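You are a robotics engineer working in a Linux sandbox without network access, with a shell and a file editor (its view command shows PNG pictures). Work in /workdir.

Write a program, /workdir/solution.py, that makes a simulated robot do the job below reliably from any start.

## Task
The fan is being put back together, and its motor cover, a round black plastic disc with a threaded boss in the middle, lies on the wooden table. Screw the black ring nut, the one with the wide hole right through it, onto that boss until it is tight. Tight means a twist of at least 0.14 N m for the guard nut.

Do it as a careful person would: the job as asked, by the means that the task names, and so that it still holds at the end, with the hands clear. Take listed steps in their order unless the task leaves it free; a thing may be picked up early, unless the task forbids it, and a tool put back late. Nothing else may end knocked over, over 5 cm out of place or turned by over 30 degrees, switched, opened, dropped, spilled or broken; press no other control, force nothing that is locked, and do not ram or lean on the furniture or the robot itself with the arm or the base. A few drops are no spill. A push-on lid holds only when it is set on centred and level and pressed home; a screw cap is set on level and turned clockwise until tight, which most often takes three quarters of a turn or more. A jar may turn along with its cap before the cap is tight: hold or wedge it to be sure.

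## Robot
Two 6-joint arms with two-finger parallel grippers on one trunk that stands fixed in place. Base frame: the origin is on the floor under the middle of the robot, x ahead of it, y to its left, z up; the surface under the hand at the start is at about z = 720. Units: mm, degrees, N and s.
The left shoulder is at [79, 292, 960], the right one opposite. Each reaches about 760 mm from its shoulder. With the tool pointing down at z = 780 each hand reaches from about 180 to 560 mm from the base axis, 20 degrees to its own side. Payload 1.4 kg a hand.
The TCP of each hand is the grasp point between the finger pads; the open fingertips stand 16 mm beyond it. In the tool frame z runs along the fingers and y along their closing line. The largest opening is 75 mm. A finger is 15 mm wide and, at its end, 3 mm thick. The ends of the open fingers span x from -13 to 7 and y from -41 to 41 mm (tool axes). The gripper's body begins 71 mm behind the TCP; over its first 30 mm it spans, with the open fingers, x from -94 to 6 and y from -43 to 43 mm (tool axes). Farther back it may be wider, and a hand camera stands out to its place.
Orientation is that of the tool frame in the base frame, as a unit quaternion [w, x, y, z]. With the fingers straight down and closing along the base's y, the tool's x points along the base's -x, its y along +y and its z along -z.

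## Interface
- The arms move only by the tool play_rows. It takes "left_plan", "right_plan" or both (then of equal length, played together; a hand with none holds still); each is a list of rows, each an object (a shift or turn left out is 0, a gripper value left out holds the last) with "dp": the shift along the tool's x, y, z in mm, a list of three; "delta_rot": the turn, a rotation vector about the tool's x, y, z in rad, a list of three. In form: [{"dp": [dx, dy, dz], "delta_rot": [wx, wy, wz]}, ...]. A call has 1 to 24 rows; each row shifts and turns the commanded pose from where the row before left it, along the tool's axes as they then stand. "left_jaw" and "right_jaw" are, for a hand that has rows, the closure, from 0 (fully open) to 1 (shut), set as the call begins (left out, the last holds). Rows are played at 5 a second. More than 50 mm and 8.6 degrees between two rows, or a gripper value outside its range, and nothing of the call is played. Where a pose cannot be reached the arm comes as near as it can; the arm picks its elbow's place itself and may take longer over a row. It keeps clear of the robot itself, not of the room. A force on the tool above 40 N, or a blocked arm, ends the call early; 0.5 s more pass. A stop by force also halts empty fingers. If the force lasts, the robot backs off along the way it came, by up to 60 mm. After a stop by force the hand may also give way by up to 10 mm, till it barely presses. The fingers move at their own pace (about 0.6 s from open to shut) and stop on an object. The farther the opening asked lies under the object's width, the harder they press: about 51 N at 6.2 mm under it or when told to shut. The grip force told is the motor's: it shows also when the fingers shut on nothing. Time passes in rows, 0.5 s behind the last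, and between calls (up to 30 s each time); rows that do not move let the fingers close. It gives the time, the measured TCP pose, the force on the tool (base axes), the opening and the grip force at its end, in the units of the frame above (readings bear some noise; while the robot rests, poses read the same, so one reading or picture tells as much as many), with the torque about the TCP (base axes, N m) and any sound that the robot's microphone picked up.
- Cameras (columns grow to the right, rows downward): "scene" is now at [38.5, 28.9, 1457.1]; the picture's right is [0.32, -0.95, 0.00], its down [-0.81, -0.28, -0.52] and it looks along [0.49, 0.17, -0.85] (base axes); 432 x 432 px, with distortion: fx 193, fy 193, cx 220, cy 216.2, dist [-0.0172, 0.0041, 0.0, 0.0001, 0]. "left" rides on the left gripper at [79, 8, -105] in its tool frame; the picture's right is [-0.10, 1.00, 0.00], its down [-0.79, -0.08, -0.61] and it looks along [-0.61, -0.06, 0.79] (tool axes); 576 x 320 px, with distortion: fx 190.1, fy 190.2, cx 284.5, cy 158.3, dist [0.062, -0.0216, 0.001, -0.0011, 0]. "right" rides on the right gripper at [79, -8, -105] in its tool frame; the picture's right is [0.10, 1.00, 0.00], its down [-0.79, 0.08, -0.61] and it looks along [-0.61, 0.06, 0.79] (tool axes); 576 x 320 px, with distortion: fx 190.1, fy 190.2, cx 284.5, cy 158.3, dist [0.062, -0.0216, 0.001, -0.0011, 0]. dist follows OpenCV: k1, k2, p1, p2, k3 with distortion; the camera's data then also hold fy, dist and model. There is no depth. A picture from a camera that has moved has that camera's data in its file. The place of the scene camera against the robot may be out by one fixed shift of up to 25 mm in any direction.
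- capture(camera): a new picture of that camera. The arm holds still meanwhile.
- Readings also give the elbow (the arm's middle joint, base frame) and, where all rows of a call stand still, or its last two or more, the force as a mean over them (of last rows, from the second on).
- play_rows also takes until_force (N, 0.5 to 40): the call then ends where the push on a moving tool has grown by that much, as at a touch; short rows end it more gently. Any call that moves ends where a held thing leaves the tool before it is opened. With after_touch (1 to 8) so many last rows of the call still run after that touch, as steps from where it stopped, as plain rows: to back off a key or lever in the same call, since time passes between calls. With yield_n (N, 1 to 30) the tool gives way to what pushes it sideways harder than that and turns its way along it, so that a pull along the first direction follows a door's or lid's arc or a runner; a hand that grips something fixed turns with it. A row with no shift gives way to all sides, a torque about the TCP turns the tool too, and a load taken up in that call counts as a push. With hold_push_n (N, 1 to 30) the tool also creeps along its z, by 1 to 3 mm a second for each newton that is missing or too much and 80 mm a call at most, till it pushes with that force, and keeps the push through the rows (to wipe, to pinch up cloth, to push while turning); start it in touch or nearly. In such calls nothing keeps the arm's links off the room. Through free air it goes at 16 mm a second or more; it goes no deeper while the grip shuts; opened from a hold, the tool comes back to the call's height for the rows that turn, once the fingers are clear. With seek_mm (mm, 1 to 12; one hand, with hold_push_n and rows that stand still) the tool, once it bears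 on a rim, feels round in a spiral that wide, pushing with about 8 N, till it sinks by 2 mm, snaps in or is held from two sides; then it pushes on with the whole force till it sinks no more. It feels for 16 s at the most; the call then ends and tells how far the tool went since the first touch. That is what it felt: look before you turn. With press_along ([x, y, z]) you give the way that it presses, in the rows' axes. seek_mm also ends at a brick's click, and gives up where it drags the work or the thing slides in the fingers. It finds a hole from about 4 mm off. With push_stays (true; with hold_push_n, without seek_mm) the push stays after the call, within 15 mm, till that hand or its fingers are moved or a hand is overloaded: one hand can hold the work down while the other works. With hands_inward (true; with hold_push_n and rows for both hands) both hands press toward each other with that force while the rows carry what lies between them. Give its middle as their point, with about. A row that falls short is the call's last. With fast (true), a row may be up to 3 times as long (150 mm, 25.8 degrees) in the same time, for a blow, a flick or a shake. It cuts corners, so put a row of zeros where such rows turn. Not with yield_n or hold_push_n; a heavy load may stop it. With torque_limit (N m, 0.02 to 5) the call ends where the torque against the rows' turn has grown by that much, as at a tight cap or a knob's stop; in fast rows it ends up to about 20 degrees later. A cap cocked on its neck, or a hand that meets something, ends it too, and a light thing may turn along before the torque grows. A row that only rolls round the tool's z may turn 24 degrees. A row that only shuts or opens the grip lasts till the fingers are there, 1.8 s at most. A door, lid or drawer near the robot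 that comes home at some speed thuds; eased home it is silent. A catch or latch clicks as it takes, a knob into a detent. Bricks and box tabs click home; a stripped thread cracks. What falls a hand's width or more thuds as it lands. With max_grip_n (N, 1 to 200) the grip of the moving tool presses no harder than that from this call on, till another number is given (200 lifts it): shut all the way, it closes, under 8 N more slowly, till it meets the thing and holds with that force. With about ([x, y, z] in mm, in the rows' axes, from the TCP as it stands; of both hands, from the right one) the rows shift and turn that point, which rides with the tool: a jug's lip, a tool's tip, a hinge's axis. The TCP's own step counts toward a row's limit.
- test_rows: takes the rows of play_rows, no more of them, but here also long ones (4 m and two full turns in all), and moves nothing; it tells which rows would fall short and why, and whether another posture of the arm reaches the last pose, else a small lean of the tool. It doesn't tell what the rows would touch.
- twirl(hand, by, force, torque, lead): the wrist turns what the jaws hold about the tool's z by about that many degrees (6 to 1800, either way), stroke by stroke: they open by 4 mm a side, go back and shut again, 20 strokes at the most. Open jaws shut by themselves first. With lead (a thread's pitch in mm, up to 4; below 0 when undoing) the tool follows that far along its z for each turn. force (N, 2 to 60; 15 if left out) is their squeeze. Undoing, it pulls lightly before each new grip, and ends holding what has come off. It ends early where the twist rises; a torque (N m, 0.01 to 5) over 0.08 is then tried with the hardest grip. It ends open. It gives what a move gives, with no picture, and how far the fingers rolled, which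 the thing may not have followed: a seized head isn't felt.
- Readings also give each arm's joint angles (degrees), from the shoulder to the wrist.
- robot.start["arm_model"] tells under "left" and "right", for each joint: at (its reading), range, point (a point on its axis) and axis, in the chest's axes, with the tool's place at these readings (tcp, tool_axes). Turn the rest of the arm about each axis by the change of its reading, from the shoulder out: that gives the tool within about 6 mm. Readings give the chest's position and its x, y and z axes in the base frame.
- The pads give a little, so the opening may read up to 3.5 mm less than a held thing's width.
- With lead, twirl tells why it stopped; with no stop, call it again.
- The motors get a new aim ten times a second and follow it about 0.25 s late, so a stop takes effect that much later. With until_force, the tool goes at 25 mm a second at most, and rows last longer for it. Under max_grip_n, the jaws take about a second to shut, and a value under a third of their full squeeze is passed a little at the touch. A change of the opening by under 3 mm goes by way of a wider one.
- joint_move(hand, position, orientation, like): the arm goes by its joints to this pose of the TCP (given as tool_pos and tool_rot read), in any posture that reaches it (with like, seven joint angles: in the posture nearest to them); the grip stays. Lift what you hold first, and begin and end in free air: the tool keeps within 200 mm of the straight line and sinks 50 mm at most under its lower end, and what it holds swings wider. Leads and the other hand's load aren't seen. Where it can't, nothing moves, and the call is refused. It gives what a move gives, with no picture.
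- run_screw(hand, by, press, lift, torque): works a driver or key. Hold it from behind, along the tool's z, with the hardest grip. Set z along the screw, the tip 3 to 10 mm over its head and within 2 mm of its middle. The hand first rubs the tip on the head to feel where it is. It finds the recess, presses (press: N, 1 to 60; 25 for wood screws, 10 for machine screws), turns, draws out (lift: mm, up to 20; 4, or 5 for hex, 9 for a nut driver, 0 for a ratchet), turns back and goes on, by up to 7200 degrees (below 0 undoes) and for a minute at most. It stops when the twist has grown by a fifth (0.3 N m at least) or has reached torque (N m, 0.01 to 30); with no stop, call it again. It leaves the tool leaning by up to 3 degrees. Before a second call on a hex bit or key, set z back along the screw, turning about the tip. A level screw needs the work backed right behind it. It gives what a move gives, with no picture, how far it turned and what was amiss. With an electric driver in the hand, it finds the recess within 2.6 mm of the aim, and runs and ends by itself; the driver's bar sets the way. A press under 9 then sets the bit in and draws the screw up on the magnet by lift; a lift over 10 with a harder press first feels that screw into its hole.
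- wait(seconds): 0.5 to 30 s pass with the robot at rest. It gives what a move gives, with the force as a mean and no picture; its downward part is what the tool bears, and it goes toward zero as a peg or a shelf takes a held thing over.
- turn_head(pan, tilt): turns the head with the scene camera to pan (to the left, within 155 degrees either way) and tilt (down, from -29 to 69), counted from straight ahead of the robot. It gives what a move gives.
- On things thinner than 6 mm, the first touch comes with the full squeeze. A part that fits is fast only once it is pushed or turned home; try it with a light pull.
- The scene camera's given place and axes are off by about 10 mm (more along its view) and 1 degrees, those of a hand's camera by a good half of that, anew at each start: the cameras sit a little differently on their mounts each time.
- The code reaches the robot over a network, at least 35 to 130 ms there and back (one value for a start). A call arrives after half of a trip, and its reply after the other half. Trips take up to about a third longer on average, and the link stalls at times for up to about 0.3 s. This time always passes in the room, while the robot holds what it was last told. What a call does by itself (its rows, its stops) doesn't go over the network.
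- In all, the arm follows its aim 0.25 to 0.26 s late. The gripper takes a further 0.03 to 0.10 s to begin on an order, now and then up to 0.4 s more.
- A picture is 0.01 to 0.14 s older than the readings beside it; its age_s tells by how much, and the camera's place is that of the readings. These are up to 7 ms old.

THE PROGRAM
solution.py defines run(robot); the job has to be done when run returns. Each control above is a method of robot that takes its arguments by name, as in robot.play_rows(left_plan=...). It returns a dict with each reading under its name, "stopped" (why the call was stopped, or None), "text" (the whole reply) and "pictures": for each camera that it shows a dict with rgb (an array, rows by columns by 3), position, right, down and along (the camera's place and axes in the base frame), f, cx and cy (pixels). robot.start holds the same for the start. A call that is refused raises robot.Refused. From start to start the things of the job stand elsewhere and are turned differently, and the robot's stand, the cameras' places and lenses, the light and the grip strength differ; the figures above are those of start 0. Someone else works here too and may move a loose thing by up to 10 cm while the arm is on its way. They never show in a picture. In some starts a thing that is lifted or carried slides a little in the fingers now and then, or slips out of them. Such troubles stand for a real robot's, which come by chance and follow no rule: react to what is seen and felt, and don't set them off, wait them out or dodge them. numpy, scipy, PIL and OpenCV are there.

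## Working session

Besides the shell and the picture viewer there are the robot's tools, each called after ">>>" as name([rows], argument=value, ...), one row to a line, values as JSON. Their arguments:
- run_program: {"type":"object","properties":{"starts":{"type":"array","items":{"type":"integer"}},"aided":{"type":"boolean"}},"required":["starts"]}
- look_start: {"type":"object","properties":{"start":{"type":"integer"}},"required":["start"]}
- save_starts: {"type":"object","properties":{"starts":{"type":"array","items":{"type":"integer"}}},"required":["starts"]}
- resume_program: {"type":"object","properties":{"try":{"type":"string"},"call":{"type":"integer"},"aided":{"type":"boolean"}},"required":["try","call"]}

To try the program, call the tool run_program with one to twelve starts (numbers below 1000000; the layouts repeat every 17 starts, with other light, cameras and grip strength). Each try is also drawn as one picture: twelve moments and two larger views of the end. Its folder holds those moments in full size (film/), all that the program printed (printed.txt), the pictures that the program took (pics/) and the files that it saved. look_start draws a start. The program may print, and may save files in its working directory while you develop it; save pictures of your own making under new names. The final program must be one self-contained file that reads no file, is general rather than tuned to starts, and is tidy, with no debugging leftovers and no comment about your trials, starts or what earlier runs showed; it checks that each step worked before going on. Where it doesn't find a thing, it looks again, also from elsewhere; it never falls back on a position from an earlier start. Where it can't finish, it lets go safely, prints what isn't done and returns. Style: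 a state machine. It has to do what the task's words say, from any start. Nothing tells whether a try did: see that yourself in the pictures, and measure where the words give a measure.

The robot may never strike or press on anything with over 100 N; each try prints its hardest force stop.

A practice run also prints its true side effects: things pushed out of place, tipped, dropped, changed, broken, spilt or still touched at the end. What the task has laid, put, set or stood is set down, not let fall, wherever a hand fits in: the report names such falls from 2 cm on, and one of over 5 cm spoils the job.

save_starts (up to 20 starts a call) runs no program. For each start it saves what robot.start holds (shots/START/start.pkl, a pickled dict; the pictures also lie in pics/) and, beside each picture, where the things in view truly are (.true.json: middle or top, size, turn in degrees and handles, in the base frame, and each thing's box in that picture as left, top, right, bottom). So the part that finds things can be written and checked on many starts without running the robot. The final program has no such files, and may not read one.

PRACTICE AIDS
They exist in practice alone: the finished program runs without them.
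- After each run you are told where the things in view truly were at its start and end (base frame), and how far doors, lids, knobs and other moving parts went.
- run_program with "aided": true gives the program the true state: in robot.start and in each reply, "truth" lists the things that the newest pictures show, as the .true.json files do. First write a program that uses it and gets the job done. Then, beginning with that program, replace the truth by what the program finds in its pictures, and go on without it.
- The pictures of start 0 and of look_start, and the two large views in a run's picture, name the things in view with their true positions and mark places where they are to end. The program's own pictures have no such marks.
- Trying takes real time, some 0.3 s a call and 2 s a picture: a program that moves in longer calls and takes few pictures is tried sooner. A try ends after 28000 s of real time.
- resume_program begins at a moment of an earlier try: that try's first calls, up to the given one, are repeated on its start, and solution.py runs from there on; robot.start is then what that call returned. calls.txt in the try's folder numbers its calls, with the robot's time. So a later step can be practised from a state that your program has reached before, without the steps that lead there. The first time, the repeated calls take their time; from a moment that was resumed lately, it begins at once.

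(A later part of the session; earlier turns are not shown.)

View /tmp/m.png

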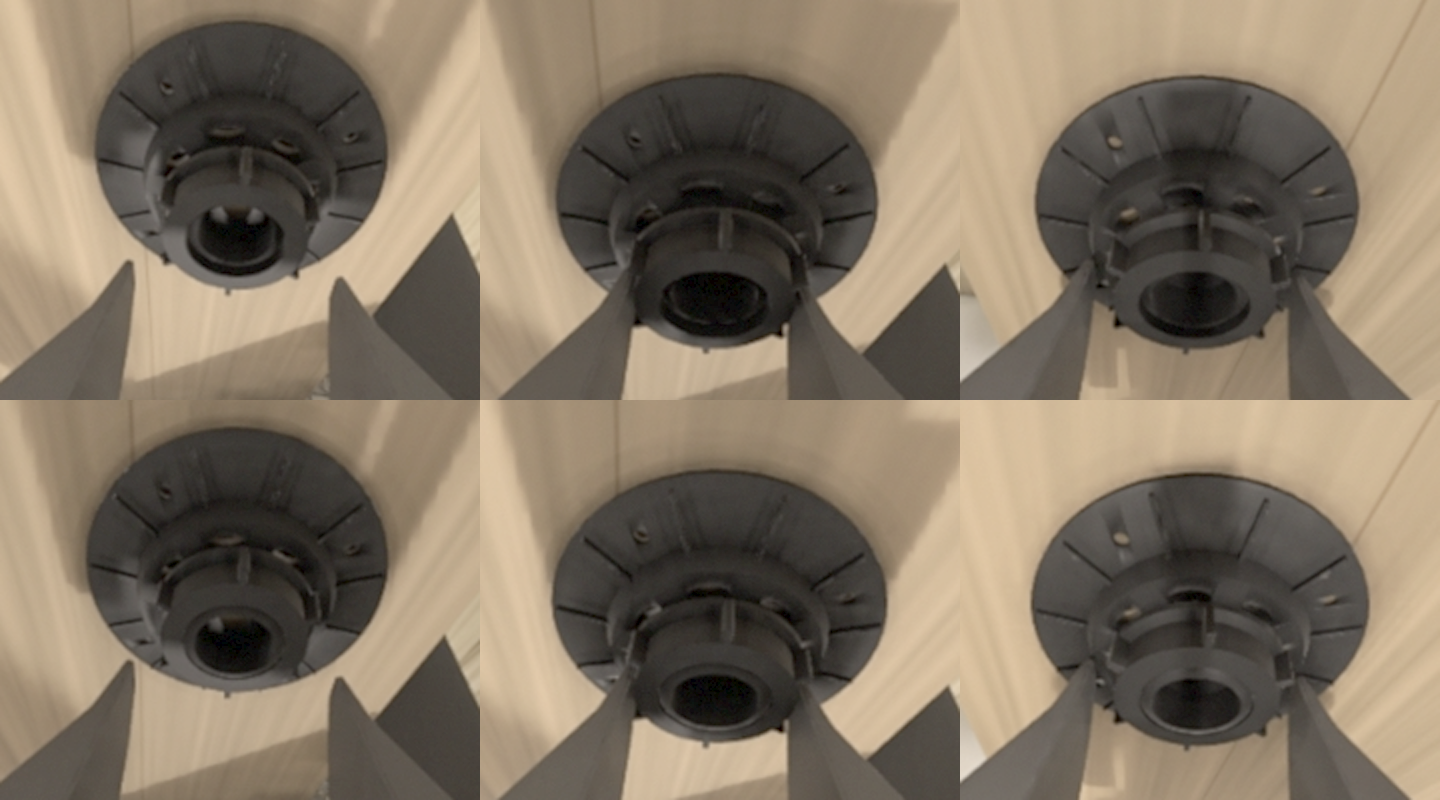

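```bash
cd /workdir; ls . dev runs; cat dev/core.py
```

```text
.:
dev
pics
runs
shots
solution.py
start0

dev:
aim.txt
core.py
e1.py
e3.py
exp.py
f1.py
f2.py
f3.py
f4.py
k1.py
kin.py
lib0.py
mont.py
start0.txt
vis0.py

runs:
002_start0
003_start0
004_start0
005_start0
006_start0
007_start0
007_start3
007_start5
007_start7
008_start0
import cv2
import numpy as np
from scipy import ndimage
from scipy.spatial.transform import Rotation

# The parts, in mm. A solid is a list of rings: inner radius, outer radius, bottom, top.
TABLE_Z = 720.0
NUT_HEIGHT, NUT_HOLE, NUT_BODY, NUT_FLANGE, NUT_RIB = 16.0, 20.6, 29.5, 33.7, 34.5
COVER_RIM, COVER_SEAT, COVER_HEIGHT = 63.0, 12.0, 32.0
NUT_SOLID = [(NUT_HOLE, NUT_FLANGE, 0, 2.5), (NUT_HOLE, NUT_BODY, 0, NUT_HEIGHT)]
COVER_SOLID = [(0, COVER_RIM, 0, 2), (0, 41, 0, COVER_SEAT), (0, 20, 0, COVER_HEIGHT)]

# A finger's outline as its hand's camera sees it: tool x, y outward from the pad, tool z.
FINGER = np.array([(-28, -0.2, -18), (-14, -0.8, 0), (-5, -0.1, 14), (1, -0.1, 16), (7.2, 0, 15.5),
                   (7.2, 2.5, 15.5), (7.2, 4.3, 6), (7.2, 6.2, -6), (7.2, 10, -18), (7.2, 21.9, -46)])
FINGER_SAMPLES = (8, 8, 3, 2, 4, 4, 5, 6, 12)
GRIP_POINT = np.array([0.0, 0.0, 9.5])

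UP = np.array([0.0, 0.0, 1.0])


# ---------------------------------------------------------------- geometry

def unit(v):
    v = np.asarray(v, float)
    return v / np.maximum(np.linalg.norm(v, axis=-1, keepdims=True), 1e-9)


def rot(vector):
    return Rotation.from_rotvec(vector).as_matrix()


def rotvec(matrix):
    return Rotation.from_matrix(matrix).as_rotvec()


def spin(degrees):
    return rot(UP * np.radians(degrees))


def wrap(degrees, period=360.0):
    return (degrees + period / 2) % period - period / 2


def angle_between(a, b):
    return np.degrees(np.arctan2(np.linalg.norm(np.cross(a, b)), a @ b))


def circle(radius, height, angles):
    return np.stack([radius * np.cos(angles), radius * np.sin(angles), height + 0 * angles], -1)


class Pose:
    """A rigid frame: origin p and axes R (as columns)."""

    def __init__(self, p=(0, 0, 0), R=np.eye(3)):
        self.p, self.R = np.array(p, float), np.array(R, float)

    def __matmul__(self, other):
        return Pose(self.p + self.R @ other.p, self.R @ other.R)

    def __call__(self, points):
        return np.asarray(points, float) @ self.R.T + self.p

    def inv(self):
        return Pose(-self.R.T @ self.p, self.R.T)

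    def shifted(self, by):
        return Pose(self.p + by, self.R)

    @property
    def axis(self):
        return self.R[:, 2]


def grasp(point, heading, lean):
    """The tool pose with its grip point at point, the fingers leaning out towards heading."""
    R = spin(heading) @ rot([0, -np.radians(lean), 0]) @ np.diag([-1.0, 1.0, -1.0])
    return Pose(np.asarray(point, float) - R @ GRIP_POINT, R)


def heading_of(tool):
    return np.degrees(np.arctan2(-tool.R[0, 1], tool.R[1, 1]))


# ---------------------------------------------------------------- outlines

def blocked(solid, eye, points, ribs=False):
    """Which sight lines from eye through points meet the solid."""
    way = (points - eye) / (points[:, 2:] - eye[2])
    hit = np.zeros(len(points), bool)
    for inner, outer, bottom, top in solid:
        cut = eye + way * (np.linspace(bottom, top, 9)[:, None, None] - eye[2])
        radius = np.hypot(cut[..., 0], cut[..., 1])
        hit |= ((radius >= inner) & (radius <= outer)).any(0)
        if ribs:
            off_rib = np.abs(wrap(np.degrees(np.arctan2(cut[..., 1], cut[..., 0])), 60))
            hit |= ((radius >= outer) & (radius <= NUT_RIB + 1) & (off_rib < 6)).any(0)
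    return hit


def ring_outline(solid, edges, eye, ribs=False, count=72):
    """Points and tangents of those circular edges that stand against the background."""
    angles = np.linspace(0, 2 * np.pi, count, endpoint=False)
    points, tangents = [], []
    for radius, height, side in edges:
        free = ~blocked(solid, eye, circle(radius + 0.1 * side, height, angles), ribs)
        free &= ~blocked(solid, eye, circle(radius + 3 * side, height, angles), ribs)
        points.append(circle(radius, height, angles[free]))
        tangents.append(circle(-side, 0, angles[free] + np.pi / 2))
    return np.vstack(points), np.vstack(tangents)


def cover_outline(eye):
    return ring_outline(COVER_SOLID, [(COVER_RIM, 0, 1), (COVER_RIM, 2, 1)], eye, count=120)


def nut_outline(eye, ribs=False):
    edges = [(NUT_FLANGE, 0, 1), (NUT_FLANGE, 2.5, 1), (NUT_BODY, NUT_HEIGHT, 1),
             (NUT_HOLE, 0, -1), (NUT_HOLE, NUT_HEIGHT, -1)]
    return ring_outline(NUT_SOLID, edges, eye, ribs)


def ribbed_nut_outline(eye):
    return nut_outline(eye, ribs=True)


def finger_outline(width):
    points, tangents = [], []
    for side in (-1, 1):
        corners = (FINGER + [0, width / 2, 0]) * [1, side, 1]
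        for a, b, count in zip(corners[:-1], corners[1:], FINGER_SAMPLES):
            spread = 0.3 if np.linalg.norm(b - a) < 4 else 1.0
            share = 0.5 + spread * ((np.arange(count) + 0.5) / count - 0.5)
            points.append(a + (b - a) * share[:, None])
            tangents.append(np.tile(unit(b - a) * side, (count, 1)))
    return np.vstack(points), np.vstack(tangents)


# ---------------------------------------------------------------- pictures

def lattice(*spans):
    """All points of a box grid; each span is (half extent, step)."""
    axes = [np.arange(-(half // step), half // step + 1) * step for half, step in spans]
    return np.stack(np.meshgrid(*axes, indexing="ij"), -1).reshape(-1, len(spans)).astype(float)


class View:
    """One picture with its camera, in which dark outlines are searched and fitted."""

    def __init__(self, picture, mount=Pose()):
        axes = np.array([picture["right"], picture["down"], picture["along"]], float).T
        self.camera = Pose(picture["position"], rot(rotvec(axes))) @ mount
        self.focal = np.array([picture["f"], picture.get("fy", picture["f"])], float)
        self.centre = np.array([picture["cx"], picture["cy"]], float)
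        self.lens = np.array(picture.get("dist", np.zeros(5)), float)
        self.rgb = np.asarray(picture["rgb"])
        # Bright and brown is high, dark and grey is low, so that shadowed wood stays apart from black.
        self.tone = self.rgb.astype(np.float32) @ np.array([0.8, 0.2, -0.5], np.float32)
        self.log_tone = np.log(np.maximum(cv2.GaussianBlur(self.tone, (0, 0), 0.7), 0) + 8)
        self.usable = np.zeros(self.tone.shape, np.uint8)
        self.usable[3:-3, 3:-3] = 1

    def project(self, points):
        local = self.camera.inv()(points)
        depth = np.maximum(local[..., 2], 1.0)
        x, y = local[..., 0] / depth, local[..., 1] / depth
        r2 = np.minimum(x * x + y * y, 3.6)
        k1, k2, p1, p2, k3 = self.lens
        gain = 1 + r2 * (k1 + r2 * (k2 + r2 * k3)) + 2 * np.clip(p1 * y + p2 * x, -0.1, 0.1)
        return np.stack([x * gain + p2 * r2, y * gain + p1 * r2], -1) * self.focal + self.centre

    @staticmethod
    def sample(image, pixels, order=1):
        return ndimage.map_coordinates(image, [pixels[..., 1], pixels[..., 0]], order=order, mode="nearest")

    def sees(self, pixels):
        return self.sample(self.usable, pixels, 0) > 0

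    def hide(self, points, margin=3):
        """Leave the convex hull of these points out of every search."""
        hull = cv2.convexHull(np.clip(self.project(points), -3000, 3000).round().astype(np.int32))
        cv2.fillPoly(self.usable, [hull], 0)
        cv2.polylines(self.usable, [hull], True, 0, 2 * margin)

    def hide_fingers(self, tool, width):
        root = np.array([(-60, 0, -45), (7, 27, -57), (7, 0, -70)])
        for side in (-1, 1):
            for part in (FINGER[1:-1], np.vstack([FINGER[[0, 1, -2, -1]], root])):
                self.hide(tool((part + [0, width / 2, 0]) * [1, side, 1]))
        self.hide(tool([(7, y, z) for y in (-62, 0, 62) for z in (-51, -110)]))

    def edge_normals(self, points, tangents):
        pixels = self.project(points)
        along = unit(self.project(points + 0.3 * tangents) - pixels)
        return pixels, np.stack([along[:, 1], -along[:, 0]], -1)

    def search(self, outline, pose, shifts, gap=2.0, contrast=0.5):
        """The shift of pose at which the outline best parts dark from light."""
        points, tangents = outline(pose.inv()(self.camera.p))
        points, tangents = pose(points[::2]), tangents[::2] @ pose.R.T
        normals = self.edge_normals(points, tangents)[1] * gap
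        pixels = self.project(points + shifts[:, None])
        step = self.sample(self.log_tone, pixels + normals) - self.sample(self.log_tone, pixels - normals)
        score = np.where(self.sees(pixels), np.tanh(np.maximum(step, 0) / contrast), 0.3).sum(1)
        return pose.shifted(shifts[score.argmax()])

    def find_edges(self, pixels, normals, reach):
        """The offset of the best dark-to-light step along each normal, and whether it is distinct."""
        offsets = np.arange(-reach - 2.5, reach + 2.55, 0.1)
        profile = self.sample(self.tone, pixels[:, None] + normals[:, None] * offsets[:, None])
        slope = ndimage.gaussian_filter1d(profile, 7, order=1, axis=1)
        best = slope[:, 25:-25].argmax(1) + 25
        rows = np.arange(len(pixels))
        ratio = (profile[rows, best + 20] + 8) / (np.maximum(profile[rows, best - 20], 0) + 8)
        return offsets[best], (ratio > 1.15) & (np.abs(offsets[best]) < reach - 0.05)

    def fit(self, outline, pose, slack_mm=10.0, slack_deg=(4.0, 4.0, 0.01), reaches=(4, 3, 2, 2)):
        """Pull the outline on to the picture's edges.

        Returns the pose, the share of the visible outline that met an edge, and the share visible.
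        """
        stiffness = 1 / np.r_[[slack_mm] * 3, np.radians(slack_deg)] ** 2
        nudges = np.diag([0.05] * 3 + [0.0005] * 3)
        change, support, visible = np.zeros(6), 0.0, 0.0

        def moved(by):
            return pose @ Pose(by[:3], rot(by[3:]))

        for reach in reaches:
            now = moved(change)
            points, tangents = outline(now.inv()(self.camera.p))
            pixels, normals = self.edge_normals(now(points), tangents @ now.R.T)
            seen = self.sees(pixels)
            if seen.sum() < 12:
                return pose, 0.0, 0.0
            offsets, distinct = self.find_edges(pixels, normals, reach)
            edges = pixels + normals * offsets[:, None]

            def misfit(by):
                return ((self.project(moved(by)(points)) - edges) * normals).sum(1)

            for scale in (reach / 2, reach / 4, reach / 6):
                miss = misfit(change)
                slopes = np.stack([(misfit(change + n) - miss) / n.sum() for n in nudges], 1)
                weighted = slopes.T * (seen & distinct) / (scale ** 2 + miss ** 2) * scale ** 2 / 0.5 ** 2
                change -= np.linalg.solve(weighted @ slopes + np.diag(stiffness),
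                                          weighted @ miss + stiffness * change)
            support = (distinct & (np.abs(misfit(change)) < 0.8))[seen].mean()
            visible = seen.mean()
        return moved(change), support, visible

    def turn_to_ribs(self, nut):
        """The nut's pose turned about its axis so that its x points at a rib."""
        eye = nut.inv()(self.camera.p)
        angles = np.radians(np.arange(360.0))
        total, count = np.zeros(60), np.zeros(60)
        for radius, height in ((32, 15), (33.5, 15), (33, 11)):
            points = circle(radius, height, angles)
            pixels = self.project(nut(points))
            use = self.sees(pixels) & ~blocked(NUT_SOLID, eye, points)
            if use.any():
                tone = self.sample(self.log_tone, pixels)
                total += (use * (tone - tone[use].mean())).reshape(6, 60).sum(0)
                count += use.reshape(6, 60).sum(0)
        tone = ndimage.gaussian_filter1d(total / (count + 1), 1.5, mode="wrap")
        return nut @ Pose(R=spin(wrap(tone.argmin(), 60)))

    def rough_shifts(self, pose, span):
        """Trial shifts across and along the line of sight to pose."""
        sight = unit(pose.p - self.camera.p)
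        across = unit(np.cross(sight, self.camera.R[:, 1]))
        step = max(1.5, 2 * np.linalg.norm(pose.p - self.camera.p) / self.focal[0])
        grid = lattice((span, step), (span, step), (min(span, 20), 4 * step))
        return grid @ np.array([across, np.cross(sight, across), sight])

    def measure_nut(self, guess, span, slack_deg=4.0):
        slack = (slack_deg, slack_deg, 0.01)
        nut = self.search(nut_outline, guess, self.rough_shifts(guess, span))
        nut = self.turn_to_ribs(self.fit(nut_outline, nut, slack_deg=slack)[0])
        return self.fit(ribbed_nut_outline, nut, slack_deg=slack, reaches=(2, 2))

    def measure_cover(self, guess, span):
        return self.fit(cover_outline, self.search(cover_outline, guess, self.rough_shifts(guess, span)))

    def measure_mount(self, tool, width):
        """How the camera really sits against its given place, from where it sees the fingers."""
        fingers = finger_outline(width)
        shifts = lattice((14, 1.4), (14, 1.4), (27, 3)) @ self.camera.R.T
        seen = self.search(lambda eye: fingers, tool, shifts, contrast=0.3)
        seen, support, _ = self.fit(lambda eye: fingers, seen, slack_deg=(0.4, 0.4, 0.4))
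        return self.camera.inv() @ tool @ seen.inv() @ self.camera, support


# ---------------------------------------------------------------- arms

class Chain:
    """An arm's kinematics, from the model that the robot gives."""

    def __init__(self, start, side):
        model = start["arm_model"][side]
        chest = Pose(start["chest position"], np.array(start["chest axes"], float).T)
        self.used = [i for i, (low, high) in enumerate(model["range"]) if high > low]
        self.home = np.radians(model["at"])[self.used]
        self.limits = np.radians(model["range"])[self.used]
        self.limits[2, 0] = np.radians(28)  # Keeps the elbow short of stretched.
        self.points = chest(np.array(model["point"])[self.used])
        self.axes = unit(np.array(model["axis"])[self.used] @ chest.R.T)
        self.tool = chest @ Pose(model["tcp"], rot(rotvec(np.array(model["tool_axes"], float).T)))

    def forward(self, angles):
        link, points, axes = Pose(), [], []
        for point, axis, turn in zip(self.points, self.axes, rot(self.axes * (angles - self.home)[:, None])):
            points.append(link(point))
            axes.append(link.R @ axis)
            link = link @ Pose(point - turn @ point, turn)
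        tool = link @ self.tool
        return tool, np.vstack([np.cross(axes, tool.p - np.array(points)).T, np.array(axes).T])

    def solve(self, target):
        angles, weights = self.home.copy(), np.array([1, 1, 1, 200, 200, 200.0])
        for _ in range(30):
            tool, jacobian = self.forward(angles)
            miss = np.r_[target.p - tool.p, rotvec(target.R @ tool.R.T)] * weights
            if np.linalg.norm(miss) < 0.05:
                return angles
            jacobian *= weights[:, None]
            step = np.linalg.solve(jacobian.T @ jacobian + 25 * np.eye(len(angles)), jacobian.T @ miss)
            angles += step * min(1, 0.5 / np.abs(step).max())
            angles[2] = max(angles[2], 0.7 * self.limits[2, 0])
        return None

    def margin(self, target):
        """Degrees left to the nearest joint limit at this pose; negative if it is out of reach."""
        angles = self.solve(target)
        if angles is None:
            return -90.0
        return np.degrees(min((angles - self.limits[:, 0]).min(), (self.limits[:, 1] - angles).min()))

    def bearing(self, point):
        return np.degrees(np.arctan2(*(point[:2] - self.points[0, :2])[::-1]))

    def distance(self, point):
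        return np.linalg.norm(point[:2] - self.points[0, :2])
```

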